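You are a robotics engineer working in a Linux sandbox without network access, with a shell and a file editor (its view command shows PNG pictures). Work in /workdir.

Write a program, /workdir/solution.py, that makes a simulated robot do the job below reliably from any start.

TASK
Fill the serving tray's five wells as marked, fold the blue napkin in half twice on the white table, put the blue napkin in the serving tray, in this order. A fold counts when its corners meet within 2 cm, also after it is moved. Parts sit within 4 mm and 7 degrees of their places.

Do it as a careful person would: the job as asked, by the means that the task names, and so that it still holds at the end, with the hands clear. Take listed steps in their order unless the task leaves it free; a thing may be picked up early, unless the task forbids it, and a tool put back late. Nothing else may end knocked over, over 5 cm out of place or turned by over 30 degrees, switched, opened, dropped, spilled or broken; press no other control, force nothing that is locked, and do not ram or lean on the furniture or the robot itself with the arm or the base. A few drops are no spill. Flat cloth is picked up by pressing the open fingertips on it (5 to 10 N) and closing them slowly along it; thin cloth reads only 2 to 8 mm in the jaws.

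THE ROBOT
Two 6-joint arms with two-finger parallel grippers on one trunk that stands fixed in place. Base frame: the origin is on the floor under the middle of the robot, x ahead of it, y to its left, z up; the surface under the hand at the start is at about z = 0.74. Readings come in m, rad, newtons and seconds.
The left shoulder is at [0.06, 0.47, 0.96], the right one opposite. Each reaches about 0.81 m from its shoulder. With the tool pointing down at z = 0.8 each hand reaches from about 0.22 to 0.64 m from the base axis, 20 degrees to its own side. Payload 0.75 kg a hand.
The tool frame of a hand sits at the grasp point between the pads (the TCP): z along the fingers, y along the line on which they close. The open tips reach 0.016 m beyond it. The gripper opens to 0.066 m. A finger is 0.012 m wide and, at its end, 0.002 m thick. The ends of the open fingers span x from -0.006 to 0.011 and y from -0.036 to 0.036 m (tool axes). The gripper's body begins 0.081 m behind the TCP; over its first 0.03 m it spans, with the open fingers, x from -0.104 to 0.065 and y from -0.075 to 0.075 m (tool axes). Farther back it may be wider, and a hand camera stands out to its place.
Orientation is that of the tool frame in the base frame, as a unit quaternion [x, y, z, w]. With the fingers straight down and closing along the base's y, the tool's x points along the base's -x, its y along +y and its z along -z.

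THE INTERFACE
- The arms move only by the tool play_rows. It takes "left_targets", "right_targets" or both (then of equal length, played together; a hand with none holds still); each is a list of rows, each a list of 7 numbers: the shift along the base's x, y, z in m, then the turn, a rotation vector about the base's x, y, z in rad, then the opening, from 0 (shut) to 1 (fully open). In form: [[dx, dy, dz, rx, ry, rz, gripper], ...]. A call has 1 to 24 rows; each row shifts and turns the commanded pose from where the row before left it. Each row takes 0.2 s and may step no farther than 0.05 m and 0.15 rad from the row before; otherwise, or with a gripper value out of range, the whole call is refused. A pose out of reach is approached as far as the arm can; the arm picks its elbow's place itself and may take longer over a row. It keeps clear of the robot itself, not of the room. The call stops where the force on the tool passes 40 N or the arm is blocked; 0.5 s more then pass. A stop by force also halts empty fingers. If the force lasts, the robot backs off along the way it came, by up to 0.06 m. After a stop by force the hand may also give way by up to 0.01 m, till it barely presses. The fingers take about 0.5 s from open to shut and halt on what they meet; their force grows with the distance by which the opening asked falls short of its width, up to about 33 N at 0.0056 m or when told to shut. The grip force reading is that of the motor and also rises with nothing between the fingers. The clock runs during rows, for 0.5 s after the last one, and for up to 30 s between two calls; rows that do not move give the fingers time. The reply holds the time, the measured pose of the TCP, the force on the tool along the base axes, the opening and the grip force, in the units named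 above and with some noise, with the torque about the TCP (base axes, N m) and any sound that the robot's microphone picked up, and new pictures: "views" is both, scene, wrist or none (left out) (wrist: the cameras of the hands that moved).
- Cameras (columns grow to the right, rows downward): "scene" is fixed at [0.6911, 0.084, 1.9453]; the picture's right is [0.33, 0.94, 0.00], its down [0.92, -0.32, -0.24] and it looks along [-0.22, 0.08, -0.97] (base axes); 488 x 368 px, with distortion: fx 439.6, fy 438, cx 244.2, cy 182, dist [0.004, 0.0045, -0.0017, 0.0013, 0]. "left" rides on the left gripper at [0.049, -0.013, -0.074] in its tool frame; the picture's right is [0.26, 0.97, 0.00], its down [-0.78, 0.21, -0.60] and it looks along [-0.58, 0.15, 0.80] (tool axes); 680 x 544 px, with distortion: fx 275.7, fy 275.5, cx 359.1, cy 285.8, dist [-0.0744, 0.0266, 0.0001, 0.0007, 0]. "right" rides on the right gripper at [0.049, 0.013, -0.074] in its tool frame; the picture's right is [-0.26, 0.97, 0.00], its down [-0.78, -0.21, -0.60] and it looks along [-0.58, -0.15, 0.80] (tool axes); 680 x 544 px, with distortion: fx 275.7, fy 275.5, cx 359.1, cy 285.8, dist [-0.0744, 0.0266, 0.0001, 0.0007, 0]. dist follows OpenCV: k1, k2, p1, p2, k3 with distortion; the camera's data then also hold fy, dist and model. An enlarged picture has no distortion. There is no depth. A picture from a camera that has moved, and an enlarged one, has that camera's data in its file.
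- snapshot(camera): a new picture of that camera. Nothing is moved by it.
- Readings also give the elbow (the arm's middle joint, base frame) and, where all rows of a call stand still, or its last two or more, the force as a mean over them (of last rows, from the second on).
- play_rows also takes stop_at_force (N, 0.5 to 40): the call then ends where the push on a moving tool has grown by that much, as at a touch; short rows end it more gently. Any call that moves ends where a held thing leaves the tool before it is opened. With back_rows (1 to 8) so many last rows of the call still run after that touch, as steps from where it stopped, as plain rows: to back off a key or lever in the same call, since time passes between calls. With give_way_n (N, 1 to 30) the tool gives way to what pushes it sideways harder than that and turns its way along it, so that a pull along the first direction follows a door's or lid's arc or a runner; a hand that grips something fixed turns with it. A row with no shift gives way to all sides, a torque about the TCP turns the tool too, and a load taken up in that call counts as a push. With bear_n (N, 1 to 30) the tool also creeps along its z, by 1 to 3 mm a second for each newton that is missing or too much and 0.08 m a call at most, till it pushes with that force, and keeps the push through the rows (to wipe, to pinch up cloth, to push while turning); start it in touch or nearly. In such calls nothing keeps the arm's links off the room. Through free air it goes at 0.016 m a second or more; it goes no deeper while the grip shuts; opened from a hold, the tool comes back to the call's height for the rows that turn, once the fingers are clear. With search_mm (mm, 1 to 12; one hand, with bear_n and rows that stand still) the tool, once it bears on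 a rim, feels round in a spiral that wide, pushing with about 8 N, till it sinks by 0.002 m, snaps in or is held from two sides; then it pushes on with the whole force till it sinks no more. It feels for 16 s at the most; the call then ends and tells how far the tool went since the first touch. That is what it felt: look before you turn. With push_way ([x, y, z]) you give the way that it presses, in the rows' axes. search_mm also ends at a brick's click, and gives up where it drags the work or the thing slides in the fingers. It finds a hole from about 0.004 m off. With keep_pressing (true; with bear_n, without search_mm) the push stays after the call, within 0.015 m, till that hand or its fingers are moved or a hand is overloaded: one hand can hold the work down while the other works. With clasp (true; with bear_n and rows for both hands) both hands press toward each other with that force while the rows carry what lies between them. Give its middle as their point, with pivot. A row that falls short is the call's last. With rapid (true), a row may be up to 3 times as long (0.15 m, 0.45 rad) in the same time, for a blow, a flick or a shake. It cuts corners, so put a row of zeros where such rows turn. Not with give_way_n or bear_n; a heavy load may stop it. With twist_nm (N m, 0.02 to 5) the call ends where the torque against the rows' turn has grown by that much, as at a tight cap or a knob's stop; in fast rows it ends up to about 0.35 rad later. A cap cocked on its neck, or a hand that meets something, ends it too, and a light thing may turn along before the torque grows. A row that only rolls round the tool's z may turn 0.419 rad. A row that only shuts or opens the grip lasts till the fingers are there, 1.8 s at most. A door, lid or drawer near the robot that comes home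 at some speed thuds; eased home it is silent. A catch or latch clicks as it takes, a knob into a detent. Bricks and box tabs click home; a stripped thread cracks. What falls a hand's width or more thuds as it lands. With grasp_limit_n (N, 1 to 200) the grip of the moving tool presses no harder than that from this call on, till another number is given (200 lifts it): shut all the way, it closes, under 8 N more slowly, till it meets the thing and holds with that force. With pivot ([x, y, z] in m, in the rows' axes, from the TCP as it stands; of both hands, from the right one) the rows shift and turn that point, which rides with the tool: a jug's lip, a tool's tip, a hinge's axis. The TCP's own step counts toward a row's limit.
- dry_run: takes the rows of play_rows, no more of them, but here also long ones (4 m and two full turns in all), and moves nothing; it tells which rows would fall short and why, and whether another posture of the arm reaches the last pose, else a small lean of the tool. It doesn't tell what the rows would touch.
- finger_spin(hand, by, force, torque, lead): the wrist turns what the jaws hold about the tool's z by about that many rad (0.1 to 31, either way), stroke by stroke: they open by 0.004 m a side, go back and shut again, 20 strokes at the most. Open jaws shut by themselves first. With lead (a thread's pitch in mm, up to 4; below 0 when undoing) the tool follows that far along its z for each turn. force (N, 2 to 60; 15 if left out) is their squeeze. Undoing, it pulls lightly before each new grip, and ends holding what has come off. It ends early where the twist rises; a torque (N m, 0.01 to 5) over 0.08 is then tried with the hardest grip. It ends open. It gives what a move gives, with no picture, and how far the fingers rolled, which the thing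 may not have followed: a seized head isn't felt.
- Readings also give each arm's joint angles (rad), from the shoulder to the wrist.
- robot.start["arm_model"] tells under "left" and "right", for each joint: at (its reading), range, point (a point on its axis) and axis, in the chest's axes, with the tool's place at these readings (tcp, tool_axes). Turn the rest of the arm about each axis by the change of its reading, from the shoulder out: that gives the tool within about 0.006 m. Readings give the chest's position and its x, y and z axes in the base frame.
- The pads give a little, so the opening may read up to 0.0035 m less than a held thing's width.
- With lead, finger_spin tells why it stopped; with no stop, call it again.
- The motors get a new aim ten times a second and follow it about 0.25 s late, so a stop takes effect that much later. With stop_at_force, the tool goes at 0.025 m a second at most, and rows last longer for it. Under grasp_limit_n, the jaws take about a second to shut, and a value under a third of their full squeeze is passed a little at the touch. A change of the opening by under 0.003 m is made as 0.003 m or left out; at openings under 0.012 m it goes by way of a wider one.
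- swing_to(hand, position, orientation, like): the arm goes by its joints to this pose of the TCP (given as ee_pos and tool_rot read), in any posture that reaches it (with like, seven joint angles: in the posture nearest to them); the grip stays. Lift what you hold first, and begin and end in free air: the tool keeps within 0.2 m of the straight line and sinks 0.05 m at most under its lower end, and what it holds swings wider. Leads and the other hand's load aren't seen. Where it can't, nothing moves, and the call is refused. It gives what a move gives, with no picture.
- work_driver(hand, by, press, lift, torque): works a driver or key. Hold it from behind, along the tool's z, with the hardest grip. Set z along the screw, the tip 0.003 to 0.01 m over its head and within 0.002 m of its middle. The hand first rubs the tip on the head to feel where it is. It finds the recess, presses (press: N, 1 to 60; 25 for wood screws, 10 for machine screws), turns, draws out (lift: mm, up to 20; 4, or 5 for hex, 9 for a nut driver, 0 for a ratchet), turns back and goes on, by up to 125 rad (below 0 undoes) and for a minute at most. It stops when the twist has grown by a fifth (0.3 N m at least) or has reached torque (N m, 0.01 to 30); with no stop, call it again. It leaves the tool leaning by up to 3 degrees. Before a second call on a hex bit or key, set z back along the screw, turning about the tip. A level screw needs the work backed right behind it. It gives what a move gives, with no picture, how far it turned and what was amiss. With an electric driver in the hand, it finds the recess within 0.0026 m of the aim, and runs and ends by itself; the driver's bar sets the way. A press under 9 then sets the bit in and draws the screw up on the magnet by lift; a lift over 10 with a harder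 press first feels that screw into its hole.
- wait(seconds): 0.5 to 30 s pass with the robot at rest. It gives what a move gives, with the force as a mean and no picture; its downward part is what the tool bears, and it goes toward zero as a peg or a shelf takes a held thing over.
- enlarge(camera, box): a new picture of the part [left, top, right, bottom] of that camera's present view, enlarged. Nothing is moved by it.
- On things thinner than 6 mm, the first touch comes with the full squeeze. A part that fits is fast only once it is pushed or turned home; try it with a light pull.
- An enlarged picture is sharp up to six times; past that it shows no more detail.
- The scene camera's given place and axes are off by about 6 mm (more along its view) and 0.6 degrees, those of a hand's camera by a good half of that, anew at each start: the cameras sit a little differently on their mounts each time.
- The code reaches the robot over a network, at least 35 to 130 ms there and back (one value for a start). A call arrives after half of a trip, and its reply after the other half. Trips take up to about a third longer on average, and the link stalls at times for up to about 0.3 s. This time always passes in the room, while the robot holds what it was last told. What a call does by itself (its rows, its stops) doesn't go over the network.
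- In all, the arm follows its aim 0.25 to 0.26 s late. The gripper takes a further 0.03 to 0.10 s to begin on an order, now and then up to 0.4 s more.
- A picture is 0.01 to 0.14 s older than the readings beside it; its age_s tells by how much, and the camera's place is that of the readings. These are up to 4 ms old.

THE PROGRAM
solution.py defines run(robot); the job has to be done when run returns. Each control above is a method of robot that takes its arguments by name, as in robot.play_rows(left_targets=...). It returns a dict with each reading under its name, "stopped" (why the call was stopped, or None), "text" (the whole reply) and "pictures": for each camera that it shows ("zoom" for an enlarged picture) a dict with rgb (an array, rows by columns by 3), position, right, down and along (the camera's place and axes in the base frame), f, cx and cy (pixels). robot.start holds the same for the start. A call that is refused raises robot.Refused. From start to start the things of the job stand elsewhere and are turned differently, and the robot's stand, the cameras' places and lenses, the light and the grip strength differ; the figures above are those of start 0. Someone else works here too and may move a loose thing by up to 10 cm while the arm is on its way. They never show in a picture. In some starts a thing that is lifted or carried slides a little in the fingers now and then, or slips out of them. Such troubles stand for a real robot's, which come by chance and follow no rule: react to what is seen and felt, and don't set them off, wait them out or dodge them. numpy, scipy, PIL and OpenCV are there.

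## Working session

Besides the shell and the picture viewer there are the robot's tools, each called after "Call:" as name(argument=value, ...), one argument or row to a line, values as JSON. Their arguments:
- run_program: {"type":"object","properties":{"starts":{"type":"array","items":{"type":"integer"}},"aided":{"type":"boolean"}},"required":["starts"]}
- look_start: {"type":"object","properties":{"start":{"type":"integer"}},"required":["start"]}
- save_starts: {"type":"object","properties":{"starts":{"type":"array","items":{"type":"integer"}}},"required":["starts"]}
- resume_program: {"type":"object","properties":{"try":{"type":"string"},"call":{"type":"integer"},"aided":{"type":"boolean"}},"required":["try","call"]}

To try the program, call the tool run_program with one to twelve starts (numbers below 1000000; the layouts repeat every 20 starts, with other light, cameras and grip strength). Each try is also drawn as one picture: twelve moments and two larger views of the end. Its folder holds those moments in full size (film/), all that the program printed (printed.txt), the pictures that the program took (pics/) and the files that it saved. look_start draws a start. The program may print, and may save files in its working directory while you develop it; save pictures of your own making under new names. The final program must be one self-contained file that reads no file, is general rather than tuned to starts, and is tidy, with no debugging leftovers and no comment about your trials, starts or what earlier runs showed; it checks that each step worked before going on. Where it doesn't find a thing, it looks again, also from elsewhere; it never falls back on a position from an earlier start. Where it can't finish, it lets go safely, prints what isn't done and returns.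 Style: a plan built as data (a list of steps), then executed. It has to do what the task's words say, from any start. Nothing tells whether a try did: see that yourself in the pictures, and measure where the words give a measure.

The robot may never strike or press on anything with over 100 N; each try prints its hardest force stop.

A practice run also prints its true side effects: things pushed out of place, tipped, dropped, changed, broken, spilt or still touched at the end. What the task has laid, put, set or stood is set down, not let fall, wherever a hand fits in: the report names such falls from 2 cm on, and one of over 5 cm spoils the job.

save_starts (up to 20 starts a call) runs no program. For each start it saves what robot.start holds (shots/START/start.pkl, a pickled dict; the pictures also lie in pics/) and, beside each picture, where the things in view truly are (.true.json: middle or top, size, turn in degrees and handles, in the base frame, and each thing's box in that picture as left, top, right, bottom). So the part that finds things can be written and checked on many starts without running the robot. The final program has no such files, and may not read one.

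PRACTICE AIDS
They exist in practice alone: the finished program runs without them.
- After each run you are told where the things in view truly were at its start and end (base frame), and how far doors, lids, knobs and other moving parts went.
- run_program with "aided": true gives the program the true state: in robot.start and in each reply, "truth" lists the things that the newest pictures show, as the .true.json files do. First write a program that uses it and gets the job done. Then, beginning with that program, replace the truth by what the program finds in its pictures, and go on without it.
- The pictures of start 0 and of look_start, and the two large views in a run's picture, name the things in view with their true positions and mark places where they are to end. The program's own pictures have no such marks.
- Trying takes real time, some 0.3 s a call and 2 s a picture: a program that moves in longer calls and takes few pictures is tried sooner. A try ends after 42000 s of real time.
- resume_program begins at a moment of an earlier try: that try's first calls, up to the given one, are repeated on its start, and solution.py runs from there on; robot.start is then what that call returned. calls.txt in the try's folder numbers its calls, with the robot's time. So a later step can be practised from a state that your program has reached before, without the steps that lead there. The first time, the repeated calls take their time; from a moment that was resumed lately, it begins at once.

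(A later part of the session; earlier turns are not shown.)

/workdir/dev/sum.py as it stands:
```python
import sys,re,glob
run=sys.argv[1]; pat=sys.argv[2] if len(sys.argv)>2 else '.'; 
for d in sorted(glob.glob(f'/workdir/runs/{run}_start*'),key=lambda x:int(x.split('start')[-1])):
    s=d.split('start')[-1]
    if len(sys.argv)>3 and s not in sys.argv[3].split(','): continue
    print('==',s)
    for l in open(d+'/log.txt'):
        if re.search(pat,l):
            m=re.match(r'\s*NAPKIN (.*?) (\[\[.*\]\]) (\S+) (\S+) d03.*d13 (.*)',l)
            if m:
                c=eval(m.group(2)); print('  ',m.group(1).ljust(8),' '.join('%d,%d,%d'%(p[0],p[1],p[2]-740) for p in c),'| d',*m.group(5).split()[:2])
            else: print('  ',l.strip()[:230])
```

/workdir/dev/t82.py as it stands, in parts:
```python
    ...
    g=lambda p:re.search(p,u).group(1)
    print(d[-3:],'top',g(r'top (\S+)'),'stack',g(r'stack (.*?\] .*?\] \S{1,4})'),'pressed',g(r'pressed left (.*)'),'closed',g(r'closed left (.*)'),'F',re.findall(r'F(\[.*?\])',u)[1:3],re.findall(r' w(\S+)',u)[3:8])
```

Call:
run_program(
  starts=[227,228,229,230,231,232,233,234,235,236,238,239],
  aided=true,
)

```text
start 227: the program ran to its end; ended at 276 s after 148 calls; force stops 0; side effects: none; picture: runs/058_start227/film.png
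truly, at the start (base frame, m): serving tray middle [0.461, 0.385, 0.756], turned 177.0 degrees; juice glass middle [0.377, 0.399, 0.786], turned 177.0 degrees; green dip pot middle [0.427, 0.492, 0.769], turned 177.0 degrees; yellow butter pot middle [0.526, 0.487, 0.767], turned 177.0 degrees; white salt shaker middle [0.557, 0.39, 0.773], turned 177.0 degrees; black pepper shaker middle [0.472, 0.394, 0.773], turned 177.0 degrees; blue napkin middle [0.481, -0.078, 0.74], its own corners [[0.306, 0.119, 0.741], [0.288, -0.244, 0.741], [0.647, -0.268, 0.741], [0.665, 0.094, 0.741]], 100% lying open; white table top [0.57, 0.13, 0.74], turned -90.0 degrees; serving tray top [0.463, 0.426, 0.746], turned 177.0 degrees
truly, at the end (base frame, m): serving tray middle [0.461, 0.385, 0.756], turned 177.0 degrees; juice glass middle [0.567, 0.25, 0.798], turned 178.0 degrees; green dip pot middle [0.498, 0.254, 0.781], turned 141.0 degrees; yellow butter pot middle [0.434, 0.257, 0.779], turned 154.0 degrees; white salt shaker middle [0.382, 0.268, 0.788], turned 152.0 degrees; black pepper shaker middle [0.333, 0.263, 0.785], turned 153.0 degrees; blue napkin middle [0.421, 0.425, 0.75], its own corners [[0.506, 0.335, 0.748], [0.493, 0.326, 0.747], [0.493, 0.325, 0.748], [0.495, 0.336, 0.749]], 27% lying open; white table top [0.57, 0.13, 0.74], turned -90.0 degrees; serving tray top [0.463, 0.426, 0.746], turned 177.0 degrees; yellow screw cap middle [0.33, -0.493, 0.757], turned 0.0 degrees; red screw cap middle [0.33, -0.428, 0.757], turned 0.0 degrees; blue screw cap middle [0.33, -0.558, 0.757], turned 0.0 degrees; green screw cap middle [0.33, -0.623, 0.757], turned 0.0 degrees; white dripper middle [0.405, -0.501, 0.76], turned 0.0 degrees; white dripper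 middle [0.405, -0.549, 0.76], turned 0.0 degrees; dripper stand middle [0.405, -0.525, 0.748], turned -90.0 degrees

start 228: the program ran to its end; ended at 404 s after 223 calls; force stops 0; side effects: none; picture: runs/058_start228/film.png
truly, at the start (base frame, m): serving tray middle [0.453, 0.354, 0.756], turned -94.0 degrees; juice glass middle [0.437, 0.27, 0.786], turned -94.0 degrees; green dip pot middle [0.346, 0.321, 0.769], turned -94.0 degrees; yellow butter pot middle [0.352, 0.421, 0.767], turned -94.0 degrees; white salt shaker middle [0.449, 0.45, 0.773], turned -94.0 degrees; black pepper shaker middle [0.444, 0.365, 0.773], turned -94.0 degrees; blue napkin middle [0.424, -0.084, 0.74], its own corners [[0.265, 0.126, 0.741], [0.219, -0.234, 0.741], [0.575, -0.287, 0.741], [0.621, 0.074, 0.741]], 100% lying open; white table top [0.52, 0.08, 0.74], turned -90.0 degrees; serving tray top [0.412, 0.357, 0.746], turned -94.0 degrees
truly, at the end (base frame, m): serving tray middle [0.453, 0.354, 0.756], turned -94.0 degrees; juice glass middle [0.589, 0.458, 0.798], turned -88.0 degrees; green dip pot middle [0.584, 0.388, 0.781], turned -94.0 degrees; yellow butter pot middle [0.58, 0.325, 0.779], turned -106.0 degrees; white salt shaker middle [0.577, 0.272, 0.785], turned -117.0 degrees; black pepper shaker middle [0.571, 0.226, 0.785], turned -116.0 degrees; blue napkin middle [0.41, 0.35, 0.75], its own corners [[0.493, 0.26, 0.749], [0.494, 0.263, 0.747], [0.495, 0.26, 0.748], [0.486, 0.262, 0.749]], 27% lying open; white table top [0.52, 0.08, 0.74], turned -90.0 degrees; serving tray top [0.412, 0.357, 0.746], turned -94.0 degrees; red screw cap middle [0.28, -0.478, 0.757], turned 0.0 degrees; yellow screw cap middle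 [0.28, -0.543, 0.757], turned 0.0 degrees; white dripper middle [0.355, -0.503, 0.76], turned 0.0 degrees; blue screw cap middle [0.28, -0.608, 0.757], turned 0.0 degrees; white dripper middle [0.355, -0.551, 0.76], turned 0.0 degrees; white dripper middle [0.355, -0.599, 0.76], turned 0.0 degrees; dripper stand middle [0.355, -0.575, 0.748], turned -90.0 degrees
Trying again: the juice glass or the tray has moved.

start 229: the program ran to its end; ended at 279 s after 158 calls; force stops 0; side effects: none; picture: runs/058_start229/film.png
truly, at the start (base frame, m): serving tray middle [0.446, 0.347, 0.756], turned -91.0 degrees; juice glass middle [0.434, 0.262, 0.786], turned -91.0 degrees; green dip pot middle [0.34, 0.309, 0.769], turned -91.0 degrees; yellow butter pot middle [0.342, 0.409, 0.767], turned -91.0 degrees; white salt shaker middle [0.438, 0.442, 0.773], turned -91.0 degrees; black pepper shaker middle [0.436, 0.357, 0.773], turned -91.0 degrees; blue napkin middle [0.462, -0.107, 0.74], its own corners [[0.293, 0.095, 0.741], [0.264, -0.267, 0.741], [0.623, -0.302, 0.741], [0.651, 0.06, 0.741]], 100% lying open; white table top [0.52, 0.08, 0.74], turned -90.0 degrees; serving tray top [0.405, 0.348, 0.746], turned -91.0 degrees
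truly, at the end (base frame, m): serving tray middle [0.446, 0.347, 0.756], turned -91.0 degrees; juice glass middle [0.576, 0.456, 0.798], turned -67.0 degrees; green dip pot middle [0.576, 0.386, 0.781], turned -91.0 degrees; yellow butter pot middle [0.574, 0.323, 0.779], turned -90.0 degrees; white salt shaker middle [0.573, 0.272, 0.785], turned -103.0 degrees; black pepper shaker middle [0.573, 0.223, 0.785], turned -104.0 degrees; blue napkin middle [0.405, 0.337, 0.75], its own corners [[0.497, 0.254, 0.748], [0.491, 0.251, 0.747], [0.492, 0.25, 0.748], [0.486, 0.252, 0.749]], 26% lying open; white table top [0.52, 0.08, 0.74], turned -90.0 degrees; serving tray top [0.405, 0.348, 0.746], turned -91.0 degrees; red screw cap middle [0.28, -0.478, 0.757], turned 0.0 degrees; yellow screw cap middle [0.28, -0.543, 0.757], turned 0.0 degrees; white dripper middle [0.355, -0.503, 0.76], turned 0.0 degrees; blue screw cap middle [0.28, -0.608, 0.757], turned 0.0 degrees; white dripper middle [0.355, -0.551, 0.76], turned 0.0 degrees; white dripper middle [0.355, -0.599, 0.76], turned 0.0 degrees; dripper stand middle [0.355, -0.575, 0.748], turned -90.0 degrees

start 230: the program ran to its end; ended at 473 s after 247 calls; force stops 0; side effects: none; picture: runs/058_start230/film.png
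truly, at the start (base frame, m): serving tray middle [0.608, 0.373, 0.756], turned -12.0 degrees; juice glass middle [0.69, 0.347, 0.786], turned -12.0 degrees; green dip pot middle [0.627, 0.263, 0.769], turned -12.0 degrees; yellow butter pot middle [0.529, 0.283, 0.767], turned -12.0 degrees; white salt shaker middle [0.513, 0.383, 0.773], turned -12.0 degrees; black pepper shaker middle [0.597, 0.366, 0.773], turned -12.0 degrees; blue napkin middle [0.506, -0.069, 0.74], its own corners [[0.336, 0.132, 0.741], [0.309, -0.229, 0.741], [0.667, -0.263, 0.741], [0.695, 0.099, 0.741]], 100% lying open; white table top [0.57, 0.13, 0.74], turned -90.0 degrees; serving tray top [0.6, 0.333, 0.746], turned -12.0 degrees
truly, at the end (base frame, m): serving tray middle [0.608, 0.374, 0.756], turned -11.0 degrees; juice glass middle [0.524, 0.522, 0.798], turned 0.0 degrees; green dip pot middle [0.592, 0.507, 0.781], turned 1.0 degrees; yellow butter pot middle [0.653, 0.495, 0.779], turned 135.0 degrees; white salt shaker middle [0.704, 0.484, 0.785], turned 26.0 degrees; black pepper shaker middle [0.751, 0.475, 0.785], turned -4.0 degrees; blue napkin middle [0.606, 0.329, 0.749], its own corners [[0.688, 0.235, 0.747], [0.684, 0.234, 0.747], [0.682, 0.232, 0.747], [0.676, 0.237, 0.748]], 27% lying open; white table top [0.57, 0.13, 0.74], turned -90.0 degrees; serving tray top [0.6, 0.333, 0.746], turned -11.0 degrees; yellow screw cap middle [0.33, -0.493, 0.757], turned 0.0 degrees; red screw cap middle [0.33, -0.428, 0.757], turned 0.0 degrees; blue screw cap middle [0.33, -0.558, 0.757], turned 0.0 degrees; green screw cap middle [0.33, -0.623, 0.757], turned 0.0 degrees; white dripper middle [0.405, -0.501, 0.76], turned 0.0 degrees; white dripper middle [0.405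, -0.453, 0.76], turned 0.0 degrees; white dripper middle [0.405, -0.549, 0.76], turned 0.0 degrees
Trying again: the butter pot or the tray has moved.
Trying again: the butter pot or the tray has moved.
Trying again: the butter pot or the tray has moved.
Trying again: the pepper shaker is caught on the rim.

start 231: the program ran to its end; ended at 379 s after 197 calls; force stops 0; side effects: none; picture: runs/058_start231/film.png
truly, at the start (base frame, m): serving tray middle [0.527, 0.384, 0.756], turned 85.0 degrees; juice glass middle [0.544, 0.468, 0.786], turned 85.0 degrees; green dip pot middle [0.635, 0.415, 0.769], turned 85.0 degrees; yellow butter pot middle [0.627, 0.316, 0.767], turned 85.0 degrees; white salt shaker middle [0.529, 0.289, 0.773], turned 85.0 degrees; black pepper shaker middle [0.536, 0.373, 0.773], turned 85.0 degrees; blue napkin middle [0.467, -0.003, 0.74], its own corners [[0.259, 0.158, 0.741], [0.308, -0.202, 0.741], [0.665, -0.159, 0.741], [0.616, 0.201, 0.741]], 100% lying open; white table top [0.52, 0.18, 0.74], turned -90.0 degrees; serving tray top [0.569, 0.381, 0.746], turned 85.0 degrees
truly, at the end (base frame, m): serving tray middle [0.527, 0.384, 0.756], turned 85.0 degrees; juice glass middle [0.39, 0.283, 0.798], turned 49.0 degrees; green dip pot middle [0.395, 0.352, 0.781], turned 49.0 degrees; yellow butter pot middle [0.402, 0.416, 0.779], turned 101.0 degrees; white salt shaker middle [0.407, 0.468, 0.785], turned 109.0 degrees; black pepper shaker middle [0.41, 0.515, 0.785], turned 110.0 degrees; blue napkin middle [0.558, 0.367, 0.749], its own corners [[0.634, 0.271, 0.748], [0.629, 0.267, 0.747], [0.627, 0.265, 0.747], [0.624, 0.273, 0.748]], 27% lying open; white table top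 [0.52, 0.18, 0.74], turned -90.0 degrees; serving tray top [0.569, 0.381, 0.746], turned 85.0 degrees; blue screw cap middle [0.28, -0.508, 0.757], turned 0.0 degrees; yellow screw cap middle [0.28, -0.443, 0.757], turned 0.0 degrees; green screw cap middle [0.28, -0.573, 0.757], turned 0.0 degrees; white dripper middle [0.355, -0.499, 0.76], turned 0.0 degrees; white dripper middle [0.355, -0.547, 0.76], turned 0.0 degrees; white dripper middle [0.355, -0.451, 0.76], turned 0.0 degrees; red screw cap middle [0.28, -0.378, 0.757], turned 0.0 degrees

start 232: the program ran to its end; ended at 279 s after 159 calls; force stops 0; side effects: none; picture: runs/058_start232/film.png
truly, at the start (base frame, m): serving tray middle [0.477, 0.351, 0.756], turned -92.0 degrees; juice glass middle [0.464, 0.266, 0.786], turned -92.0 degrees; green dip pot middle [0.37, 0.315, 0.769], turned -92.0 degrees; yellow butter pot middle [0.374, 0.415, 0.767], turned -92.0 degrees; white salt shaker middle [0.47, 0.446, 0.773], turned -92.0 degrees; black pepper shaker middle [0.467, 0.361, 0.773], turned -92.0 degrees; blue napkin middle [0.453, -0.127, 0.74], its own corners [[0.232, 0.016, 0.741], [0.311, -0.338, 0.741], [0.664, -0.266, 0.741], [0.585, 0.088, 0.741]], 100% lying open; white table top [0.52, 0.08, 0.74], turned -90.0 degrees; serving tray top [0.435, 0.353, 0.746], turned -92.0 degrees
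truly, at the end (base frame, m): serving tray middle [0.477, 0.351, 0.756], turned -92.0 degrees; juice glass middle [0.608, 0.458, 0.798], turned -68.0 degrees; green dip pot middle [0.608, 0.389, 0.781], turned -115.0 degrees; yellow butter pot middle [0.605, 0.326, 0.779], turned -91.0 degrees; white salt shaker middle [0.6, 0.273, 0.785], turned -104.0 degrees; black pepper shaker middle [0.601, 0.225, 0.785], turned -116.0 degrees; blue napkin middle [0.427, 0.345, 0.75], its own corners [[0.516, 0.256, 0.747], [0.502, 0.249, 0.747], [0.502, 0.251, 0.748], [0.503, 0.255, 0.749]], 27% lying open; white table top [0.52, 0.08, 0.74], turned -90.0 degrees; serving tray top [0.435, 0.353, 0.746], turned -92.0 degrees; red screw cap middle [0.28, -0.478, 0.757], turned 0.0 degrees; yellow screw cap middle [0.28, -0.543, 0.757], turned 0.0 degrees; white dripper middle [0.355, -0.503, 0.76], turned 0.0 degrees; blue screw cap middle [0.28, -0.608, 0.757], turned 0.0 degrees; white dripper middle [0.355, -0.551, 0.76], turned 0.0 degrees; white dripper middle [0.355, -0.599, 0.76], turned 0.0 degrees; dripper stand middle [0.355, -0.575, 0.748], turned -90.0 degrees

start 233: the program ran to its end; ended at 429 s after 225 calls; force stops 0; side effects: none; picture: runs/058_start233/film.png
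truly, at the start (base frame, m): serving tray middle [0.611, 0.399, 0.756], turned 2.0 degrees; juice glass middle [0.696, 0.392, 0.786], turned 2.0 degrees; green dip pot middle [0.655, 0.296, 0.769], turned 2.0 degrees; yellow butter pot middle [0.555, 0.292, 0.767], turned 2.0 degrees; white salt shaker middle [0.516, 0.385, 0.773], turned 2.0 degrees; black pepper shaker middle [0.601, 0.388, 0.773], turned 2.0 degrees; blue napkin middle [0.434, -0.015, 0.74], its own corners [[0.254, 0.178, 0.741], [0.245, -0.185, 0.741], [0.605, -0.201, 0.741], [0.614, 0.162, 0.741]], 100% lying open; white table top [0.52, 0.18, 0.74], turned -90.0 degrees; serving tray top [0.612, 0.357, 0.746], turned 2.0 degrees; red screw cap middle [0.28, -0.378, 0.757], turned 0.0 degrees
truly, at the end (base frame, m): serving tray middle [0.61, 0.4, 0.756], turned 2.0 degrees; juice glass middle [0.494, 0.525, 0.798], turned 9.0 degrees; green dip pot middle [0.562, 0.527, 0.781], turned 46.0 degrees; yellow butter pot middle [0.626, 0.529, 0.779], turned 26.0 degrees; white salt shaker middle [0.677, 0.53, 0.785], turned 14.0 degrees; black pepper shaker middle [0.727, 0.533, 0.785], turned 15.0 degrees; blue napkin middle [0.589, 0.353, 0.75], its own corners [[0.669, 0.253, 0.747], [0.663, 0.261, 0.747], [0.661, 0.261, 0.747], [0.658, 0.253, 0.748]], 26% lying open; white table top [0.52, 0.18, 0.74], turned -90.0 degrees; serving tray top [0.611, 0.359, 0.746], turned 2.0 degrees; blue screw cap middle [0.28, -0.508, 0.757], turned 0.0 degrees; yellow screw cap middle [0.28, -0.443, 0.757], turned 0.0 degrees; green screw cap middle [0.28, -0.573, 0.757], turned 0.0 degrees; white dripper middle [0.355, -0.499, 0.76], turned 0.0 degrees; white dripper middle [0.355, -0.547, 0.76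], turned 0.0 degrees; white dripper middle [0.355, -0.451, 0.76], turned 0.0 degrees; red screw cap middle [0.28, -0.378, 0.757], turned 0.0 degrees
Trying again: the juice glass or the tray has moved.

start 234: the program ran to its end; ended at 320 s after 169 calls; force stops 0; side effects: none; picture: runs/058_start234/film.png
truly, at the start (base frame, m): serving tray middle [0.528, 0.38, 0.756], turned -174.0 degrees; juice glass middle [0.442, 0.38, 0.786], turned -174.0 degrees; green dip pot middle [0.476, 0.48, 0.769], turned -174.0 degrees; yellow butter pot middle [0.576, 0.491, 0.767], turned -174.0 degrees; white salt shaker middle [0.621, 0.4, 0.773], turned -174.0 degrees; black pepper shaker middle [0.537, 0.391, 0.773], turned -174.0 degrees; blue napkin middle [0.434, -0.046, 0.74], its own corners [[0.232, 0.123, 0.741], [0.268, -0.239, 0.741], [0.627, -0.209, 0.741], [0.59, 0.152, 0.741]], 100% lying open; white table top [0.52, 0.13, 0.74], turned -90.0 degrees; serving tray top [0.523, 0.421, 0.746], turned -174.0 degrees
truly, at the end (base frame, m): serving tray middle [0.528, 0.38, 0.756], turned -174.0 degrees; juice glass middle [0.654, 0.265, 0.798], turned 176.0 degrees; green dip pot middle [0.584, 0.257, 0.781], turned 149.0 degrees; yellow butter pot middle [0.522, 0.251, 0.779], turned 163.0 degrees; white salt shaker middle [0.47, 0.244, 0.785], turned 161.0 degrees; black pepper shaker middle [0.42, 0.239, 0.785], turned 162.0 degrees; blue napkin middle [0.494, 0.41, 0.75], its own corners [[0.6, 0.345, 0.748], [0.594, 0.339, 0.747], [0.594, 0.338, 0.747], [0.59, 0.343, 0.749]], 27% lying open; white table top [0.52, 0.13, 0.74], turned -90.0 degrees; serving tray top [0.523, 0.421, 0.746], turned -174.0 degrees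; yellow screw cap middle [0.28, -0.493, 0.757], turned 0.0 degrees; blue screw cap middle [0.28, -0.558, 0.757], turned 0.0 degrees; red screw cap middle [0.28, -0.428, 0.757], turned 0.0 degrees; white dripper middle [0.355, -0.501, 0.76], turned 0.0 degrees; green screw cap middle [0.28, -0.623, 0.757], turned 0.0 degrees; white dripper middle [0.355, -0.549, 0.76], turned 0.0 degrees; white dripper middle [0.355, -0.453, 0.76], turned 0.0 degrees

start 235: the program ran to its end; ended at 332 s after 174 calls; force stops 0; side effects: none; picture: runs/058_start235/film.png
truly, at the start (base frame, m): serving tray middle [0.538, 0.354, 0.756], turned 87.0 degrees; juice glass middle [0.553, 0.438, 0.786], turned 87.0 degrees; green dip pot middle [0.645, 0.388, 0.769], turned 87.0 degrees; yellow butter pot middle [0.639, 0.288, 0.767], turned 87.0 degrees; white salt shaker middle [0.543, 0.258, 0.773], turned 87.0 degrees; black pepper shaker middle [0.547, 0.343, 0.773], turned 87.0 degrees; blue napkin middle [0.495, -0.02, 0.74], its own corners [[0.311, 0.169, 0.741], [0.309, -0.194, 0.741], [0.67, -0.203, 0.741], [0.672, 0.161, 0.741]], 100% lying open; white table top [0.57, 0.13, 0.74], turned -90.0 degrees; serving tray top [0.579, 0.351, 0.746], turned 87.0 degrees; red screw cap middle [0.33, -0.428, 0.757], turned 0.0 degrees
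truly, at the end (base frame, m): serving tray middle [0.538, 0.354, 0.756], turned 87.0 degrees; juice glass middle [0.403, 0.249, 0.798], turned 51.0 degrees; green dip pot middle [0.409, 0.317, 0.781], turned 39.0 degrees; yellow butter pot middle [0.411, 0.38, 0.779], turned 104.0 degrees; white salt shaker middle [0.414, 0.434, 0.785], turned 110.0 degrees; black pepper shaker middle [0.418, 0.481, 0.785], turned 116.0 degrees; blue napkin middle [0.589, 0.348, 0.75], its own corners [[0.683, 0.271, 0.749], [0.684, 0.269, 0.747], [0.682, 0.265, 0.747], [0.672, 0.271, 0.748]], 27% lying open; white table top [0.57, 0.13, 0.74], turned -90.0 degrees; serving tray top [0.579, 0.351, 0.746], turned 87.0 degrees; yellow screw cap middle [0.33, -0.493, 0.757], turned 0.0 degrees; blue screw cap middle [0.33, -0.558, 0.757], turned 0.0 degrees; red screw cap middle [0.33, -0.428, 0.757], turned 0.0 degrees; green screw cap middle [0.33, -0.623, 0.757], turned 0.0 degrees; white dripper middle [0.405, -0.549, 0.76], turned 0.0 degrees; white dripper middle [0.405, -0.453, 0.76], turned 0.0 degrees; dripper stand middle [0.405, -0.525, 0.748], turned -90.0 degrees
Trying again: the dip pot or the tray has moved.

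start 236: the program ran to its end; ended at 735 s after 309 calls; force stops 0; side effects: none; picture: runs/058_start236/film.png
truly, at the start (base frame, m): serving tray middle [0.528, 0.376, 0.756], turned -81.0 degrees; juice glass middle [0.53, 0.291, 0.786], turned -81.0 degrees; green dip pot middle [0.43, 0.321, 0.769], turned -81.0 degrees; yellow butter pot middle [0.415, 0.42, 0.767], turned -81.0 degrees; white salt shaker middle [0.504, 0.469, 0.773], turned -81.0 degrees; black pepper shaker middle [0.516, 0.385, 0.773], turned -81.0 degrees; blue napkin middle [0.451, -0.076, 0.74], its own corners [[0.287, 0.13, 0.741], [0.25, -0.231, 0.741], [0.607, -0.275, 0.741], [0.644, 0.086, 0.741]], 100% lying open; white table top [0.52, 0.13, 0.74], turned -90.0 degrees; serving tray top [0.487, 0.37, 0.746], turned -81.0 degrees
truly, at the end (base frame, m): serving tray middle [0.528, 0.376, 0.756], turned -81.0 degrees; juice glass middle [0.57, 0.353, 0.772], turned -5.0 degrees; green dip pot middle [0.648, 0.438, 0.781], turned -71.0 degrees; yellow butter pot middle [0.657, 0.376, 0.779], turned 51.0 degrees; white salt shaker middle [0.666, 0.323, 0.785], turned -126.0 degrees; black pepper shaker middle [0.671, 0.275, 0.785], turned -95.0 degrees; blue napkin middle [0.481, 0.359, 0.752], its own corners [[0.52, 0.283, 0.788], [0.549, 0.285, 0.781], [0.549, 0.282, 0.781], [0.544, 0.283, 0.781]], 23% lying open; white table top [0.52, 0.13, 0.74], turned -90.0 degrees; serving tray top [0.487, 0.37, 0.746], turned -81.0 degrees; yellow screw cap middle [0.28, -0.493, 0.757], turned 0.0 degrees; blue screw cap middle [0.28, -0.558, 0.757], turned 0.0 degrees; red screw cap middle [0.28, -0.428, 0.757], turned 0.0 degrees; white dripper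 middle [0.355, -0.501, 0.76], turned 0.0 degrees; white dripper middle [0.355, -0.453, 0.76], turned 0.0 degrees; white dripper middle [0.355, -0.549, 0.76], turned 0.0 degrees; green screw cap middle [0.28, -0.623, 0.757], turned 0.0 degrees
Trying again: the pepper shaker is caught on the rim.

start 238: the program ran to its end; ended at 323 s after 180 calls; force stops 0; side effects: none; picture: runs/058_start238/film.png
truly, at the start (base frame, m): serving tray middle [0.462, 0.382, 0.756], turned -13.0 degrees; juice glass middle [0.543, 0.354, 0.786], turned -13.0 degrees; green dip pot middle [0.478, 0.271, 0.769], turned -13.0 degrees; yellow butter pot middle [0.381, 0.293, 0.767], turned -13.0 degrees; white salt shaker middle [0.367, 0.393, 0.773], turned -13.0 degrees; black pepper shaker middle [0.45, 0.374, 0.773], turned -13.0 degrees; blue napkin middle [0.491, -0.081, 0.74], its own corners [[0.293, 0.093, 0.741], [0.32, -0.269, 0.741], [0.679, -0.249, 0.741], [0.652, 0.113, 0.741]], 100% lying open; white table top [0.57, 0.13, 0.74], turned -90.0 degrees; serving tray top [0.453, 0.342, 0.746], turned -13.0 degrees
truly, at the end (base frame, m): serving tray middle [0.462, 0.382, 0.756], turned -13.0 degrees; juice glass middle [0.379, 0.532, 0.798], turned 13.0 degrees; green dip pot middle [0.447, 0.517, 0.781], turned 0.0 degrees; yellow butter pot middle [0.51, 0.503, 0.779], turned 25.0 degrees; white salt shaker middle [0.561, 0.49, 0.785], turned 24.0 degrees; black pepper shaker middle [0.607, 0.482, 0.785], turned 0.0 degrees; blue napkin middle [0.441, 0.343, 0.749], its own corners [[0.504, 0.234, 0.747], [0.489, 0.23, 0.747], [0.488, 0.231, 0.748], [0.486, 0.233, 0.749]], 27% lying open; white table top [0.57, 0.13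, 0.74], turned -90.0 degrees; serving tray top [0.453, 0.342, 0.746], turned -13.0 degrees; yellow screw cap middle [0.33, -0.493, 0.757], turned 0.0 degrees; blue screw cap middle [0.33, -0.558, 0.757], turned 0.0 degrees; red screw cap middle [0.33, -0.428, 0.757], turned 0.0 degrees; green screw cap middle [0.33, -0.623, 0.757], turned 0.0 degrees; white dripper middle [0.405, -0.549, 0.76], turned 0.0 degrees; dripper stand middle [0.405, -0.525, 0.748], turned -90.0 degrees; white dripper middle [0.405, -0.597, 0.76], turned 0.0 degrees
Trying again: the dip pot or the tray has moved.

start 239: the program ran to its end; ended at 290 s after 153 calls; force stops 0; side effects: none; picture: runs/058_start239/film.png
truly, at the start (base frame, m): serving tray middle [0.567, 0.369, 0.756], turned 71.0 degrees; juice glass middle [0.604, 0.446, 0.786], turned 71.0 degrees; green dip pot middle [0.679, 0.372, 0.769], turned 71.0 degrees; yellow butter pot middle [0.646, 0.278, 0.767], turned 71.0 degrees; white salt shaker middle [0.545, 0.276, 0.773], turned 71.0 degrees; black pepper shaker middle [0.573, 0.356, 0.773], turned 71.0 degrees; blue napkin middle [0.527, -0.059, 0.74], its own corners [[0.355, 0.141, 0.741], [0.331, -0.221, 0.741], [0.69, -0.252, 0.741], [0.714, 0.11, 0.741]], 100% lying open; white table top [0.57, 0.13, 0.74], turned -90.0 degrees; serving tray top [0.606, 0.356, 0.746], turned 71.0 degrees; red screw cap middle [0.33, -0.428, 0.757], turned 0.0 degrees
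truly, at the end (base frame, m): serving tray middle [0.567, 0.369, 0.756], turned 71.0 degrees; juice glass middle [0.41, 0.305, 0.798], turned 47.0 degrees; green dip pot middle [0.432, 0.371, 0.781], turned 27.0 degrees; yellow butter pot middle [0.452, 0.43, 0.779], turned 99.0 degrees; white salt shaker middle [0.47, 0.48, 0.785], turned 95.0 degrees; black pepper shaker middle [0.485, 0.525, 0.785], turned 97.0 degrees; blue napkin middle [0.608, 0.353, 0.75], its own corners [[0.67, 0.248, 0.749], [0.668, 0.247, 0.747], [0.666, 0.245, 0.747], [0.663, 0.251, 0.748]], 26% lying open; white table top [0.57, 0.13, 0.74], turned -90.0 degrees; serving tray top [0.606, 0.356, 0.746], turned 71.0 degrees; yellow screw cap middle [0.33, -0.493, 0.757], turned 0.0 degrees; blue screw cap middle [0.33, -0.558, 0.757], turned 0.0 degrees; red screw cap middle [0.33, -0.428, 0.757], turned 0.0 degrees; green screw cap middle [0.33, -0.623, 0.757], turned 0.0 degrees; white dripper middle [0.405, -0.501, 0.76], turned 0.0 degrees; white dripper middle [0.405, -0.453, 0.76], turned 0.0 degrees; white dripper middle [0.405, -0.549, 0.76], turned 0.0 degrees
```

```bash
cd /workdir && python3 dev/sum.py 058 'GATHERED|NAPKIN (undone|smoothed)|TROUBLE|take_sides|WIDTH ([3-9]|1[0-9])\.|SPREAD (fold1|before|END)|VARIANT' 2>&1 | grep -v "closed right" | sed 's/VARIANT.*nips.: ..\([0-9.]*\).*redo.: \(.*\)/V \1 \2/; s/closed left//; s/ at \[.*//' | cut -c1-120 | awk '/^==/{printf "\n"} {printf "%s |", $0} END{print ""}' | sed 's/  */ /g; s/GATHERED \([0-9]*\) \[[^]]*\]/G\1/g; s/SPREAD//g'
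```

```text
== 227 | V 0.028 False} | G327 | G326 |  fold1 369 [[6, 368, 1], [-1, 1, 1], [1, -1, 2], [-8, 365, 2]] |  before carry 12 [[7, 0, 2], [-1, 2, 1], [1, -2, 2], [-4, -5, 3]] | [3.7 0.9 3.5] [-0.4 -0.1 -0.1] WIDTH 10.8 |  END 17 [[13, 10, 8], [0, 1, 7], [0, -1, 8], [2, 11, 9]] |
== 228 | V 0.032 True} | [ 0.3 -2.1 2. ] [-0.1 -0.4 -0. ] WIDTH 3.6 | G325 | G325 | undone 274,125,1 223,-233,1 569,-285,1 616,72,1 | d 346 350 | smoothed 319,123,1 264,-237,1 612,-295,1 671,57,1 | d 358 353 | G326 | G314 | undone 324,114,1 296,-249,1 608,-297,1 667,61,1 | d 347 316 | smoothed 277,118,1 242,-238,1 594,-286,1 634,76,1 | d 359 355 | G326 | G325 |  fold1 373 [[2, 369, 1], [0, 4, 1], [0, -4, 1], [-7, 362, 2]] |  before carry 18 [[1, -14, 3], [0, 3, 1], [0, -3, 1], [-6, -14, 2]] | [1.6 1.1 3.5] [-0.1 0.1 -0.4] WIDTH 11.1 |  END 9 [[-2, -2, 9], [0, 2, 7], [0, -2, 8], [-9, 1, 9]] |
== 229 | V 0.036 False} | G327 | G326 |  fold1 368 [[3, 367, 1], [-1, 2, 1], [1, -2, 2], [-10, 363, 2]] |  before carry 13 [[4, -8, 2], [-1, 2, 1], [1, -2, 2], [-5, -11, 2]] | [2.7 0.7 3.4] [-0.6 -0.3 -0.1] WIDTH 11.2 |  END 11 [[6, 4, 8], [-1, 0, 7], [1, 0, 8], [-6, 1, 9]] |
== 230 | V 0.028 False} | G326 | G327 |  fold1 370 [[3, 368, 1], [1, 2, 1], [-1, -2, 1], [-9, 362, 2]] |  before carry 12 [[9, -3, 1], [1, 2, 1], [-1, -2, 1], [-3, -8, 2]] | [2.5 0. 5.5] [-0.1 -0.4 0.2] WIDTH 10.8 |  END 12 [[5, 2, 7], [1, 1, 7], [-1, -1, 7], [-7, 4, 8]] |
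== 231 | V 0.032 True} | G327 | G325 | undone 262,160,1 312,-200,1 660,-161,1 613,200,1 | d 353 350 | smoothed 214,155,1 260,-205,1 616,-166,1 569,194,1 | d 357 358 | G327 | G283 |  fold1 371 [[3, 369, 1], [1, 2, 1], [-1, -2, 1], [-11, 363, 2]] |  before carry 12 [[5, -6, 2], [0, 3, 1], [0, -3, 1], [-4, -9, 2]] | [2.7 0.5 4.3] [-0.1 -0. -0.3] WIDTH 8.5 | undone 571,-80,2 566,-72,1 566,-77,1 561,-83,2 | d 10 5 |  before carry 12 [[5, -6, 2], [0, 3, 1], [0, -3, 1], [-5, -9, 2]] | [6. 1.6 3.7] [-0.3 -0.3 0.3] WIDTH 9.2 | undone 575,-100,2 571,-91,1 571,-96,1 566,-101,2 | d 9 5 |  before carry 11 [[4, -7, 2], [0, 3, 1], [0, -3, 1], [-5, -8, 2]] | [6.4 2.2 4. ] [-0.2 -0.9 0.6] WIDTH 9.9 |  END 10 [[6, 5, 8], [1, 1, 7], [-1, -1, 7], [-4, 7, 8]] |
== 232 | V 0.036 False} | G328 | G327 |  fold1 369 [[4, 368, 1], [0, 2, 1], [0, -2, 1], [-8, 364, 2]] |  before carry 12 [[10, -1, 1], [1, 2, 1], [-1, -2, 1], [-2, -4, 2]] | [ 3.5 -0.4 4.4] [-0.1 -0.3 -0.6] WIDTH 10.5 |  END 16 [[14, 6, 7], [0, -1, 7], [0, 1, 8], [1, 5, 9]] |
== 233 | V 0.036 False} | G327 | G327 |  fold1 372 [[1, 369, 1], [1, 3, 1], [-1, -3, 1], [-8, 363, 2]] |  before carry 28 [[10, -23, 1], [-1, 3, 1], [1, -3, 1], [2, -24, 1]] | [7.9 4.3 3.9] [-0.2 -0.4 1. ] WIDTH 3.2 | undone 575,-104,1 566,-83,1 566,-89,1 567,-106,1 | d 8 6 |  before carry 23 [[9, -18, 1], [0, 3, 1], [0, -3, 1], [1, -20, 1]] | [6.4 3.1 3.5] [-0.1 -0.3 0.5] WIDTH 3.5 | undone 581,-120,1 572,-100,1 572,-106,1 572,-123,1 | d 9 6 |  before carry 23 [[9, -17, 1], [0, 3, 1], [0, -3, 1], [0, -20, 1]] | [8. 2.7 3.3] [-0.2 -0.5 0.7] WIDTH 3.2 | undone 587,-138,1 577,-118,1 578,-124,1 578,-141,1 | d 9 6 |  before carry 23 [[10, -17, 1], [-1, 3, 1], [1, -3, 1], [1, -20, 1]] | [7.2 3. 3. ] [ 0. -0.4 0.2] WIDTH 3.2 | undone 593,-156,1 584,-137,1 584,-143,1 584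,-160,1 | d 10 6 |  before carry 23 [[9, -16, 1], [0, 3, 1], [0, -3, 1], [0, -20, 1]] | [0.6 7.9 3.6] [ 0.2 -0.4 -0.5] WIDTH 3.5 |  END 11 [[7, -8, 7], [1, 0, 7], [-1, 0, 7], [-4, -8, 8]] |
== 234 | V 0.032 True} | G325 | G325 | undone 234,118,1 274,-242,1 624,-209,1 586,149,1 | d 353 352 | smoothed 286,127,1 320,-235,1 677,-197,1 643,148,1 | d 358 359 | G325 | G326 |  fold1 371 [[11, 369, 1], [0, 2, 1], [0, -2, 1], [-4, 364, 2]] |  before carry 13 [[11, -3, 1], [-1, 3, 1], [1, -3, 2], [0, -6, 2]] | [2. 0.3 3.3] [-0.3 -0.3 -0.3] WIDTH 10.7 |  END 10 [[6, 7, 8], [0, 1, 7], [0, -1, 7], [-4, 5, 9]] |
== 235 | V 0.028 False} | G325 | G325 |  fold1 369 [[0, 367, 1], [1, 2, 1], [-1, -2, 1], [-21, 361, 2]] |  before carry 17 [[4, -8, 1], [0, 2, 1], [0, -2, 1], [-7, -13, 2]] | [2. 0.2 3.6] [-0.1 -0.3 -0.2] WIDTH 10.7 |  END 12 [[0, 4, 9], [1, 2, 7], [-1, -2, 7], [-11, 4, 8]] |
== 236 | V 0.036 False} | TROUBLE the juice glass is not in its well | G151 | G326 |  fold1 368 [[4, 366, 1], [0, 2, 1], [0, -2, 2], [-10, 363, 2]] |  before carry 15 [[11, -6, 6], [-1, 2, 1], [1, -2, 2], [0, -10, 3]] | [3.6 1.1 3.6] [ 0.1 -0. -0.5] WIDTH 11.6 |  END 30 [[-29, 0, 48], [0, 2, 41], [0, -2, 41], [-5, 0, 41]] | TROUBLE a part has left its well |
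== 238 | V 0.028 False} | G326 | G325 |  fold1 368 [[5, 367, 1], [1, 1, 1], [-1, -1, 1], [-9, 362, 2]] |  before carry 14 [[11, -8, 1], [1, 2, 1], [-1, -2, 1], [-1, -9, 1]] | [2.6 0.6 2.7] [-0.2 -0.1 0.1] WIDTH 9.9 |  END 18 [[16, 3, 7], [1, -1, 7], [-1, 1, 8], [-3, 3, 9]] |
== 239 | V 0.028 False} | G323 | G324 |  fold1 370 [[2, 367, 1], [0, 3, 1], [0, -3, 1], [-8, 362, 2]] |  before carry 7 [[4, -3, 3], [0, 3, 1], [0, -3, 1], [-4, -4, 2]] | [ 3.8 -0.5 3.4] [-0.5 -0.5 -0.5] WIDTH 10.1 |  END 8 [[3, 2, 9], [1, 1, 7], [-1, -1, 7], [-4, 5, 8]] |
```

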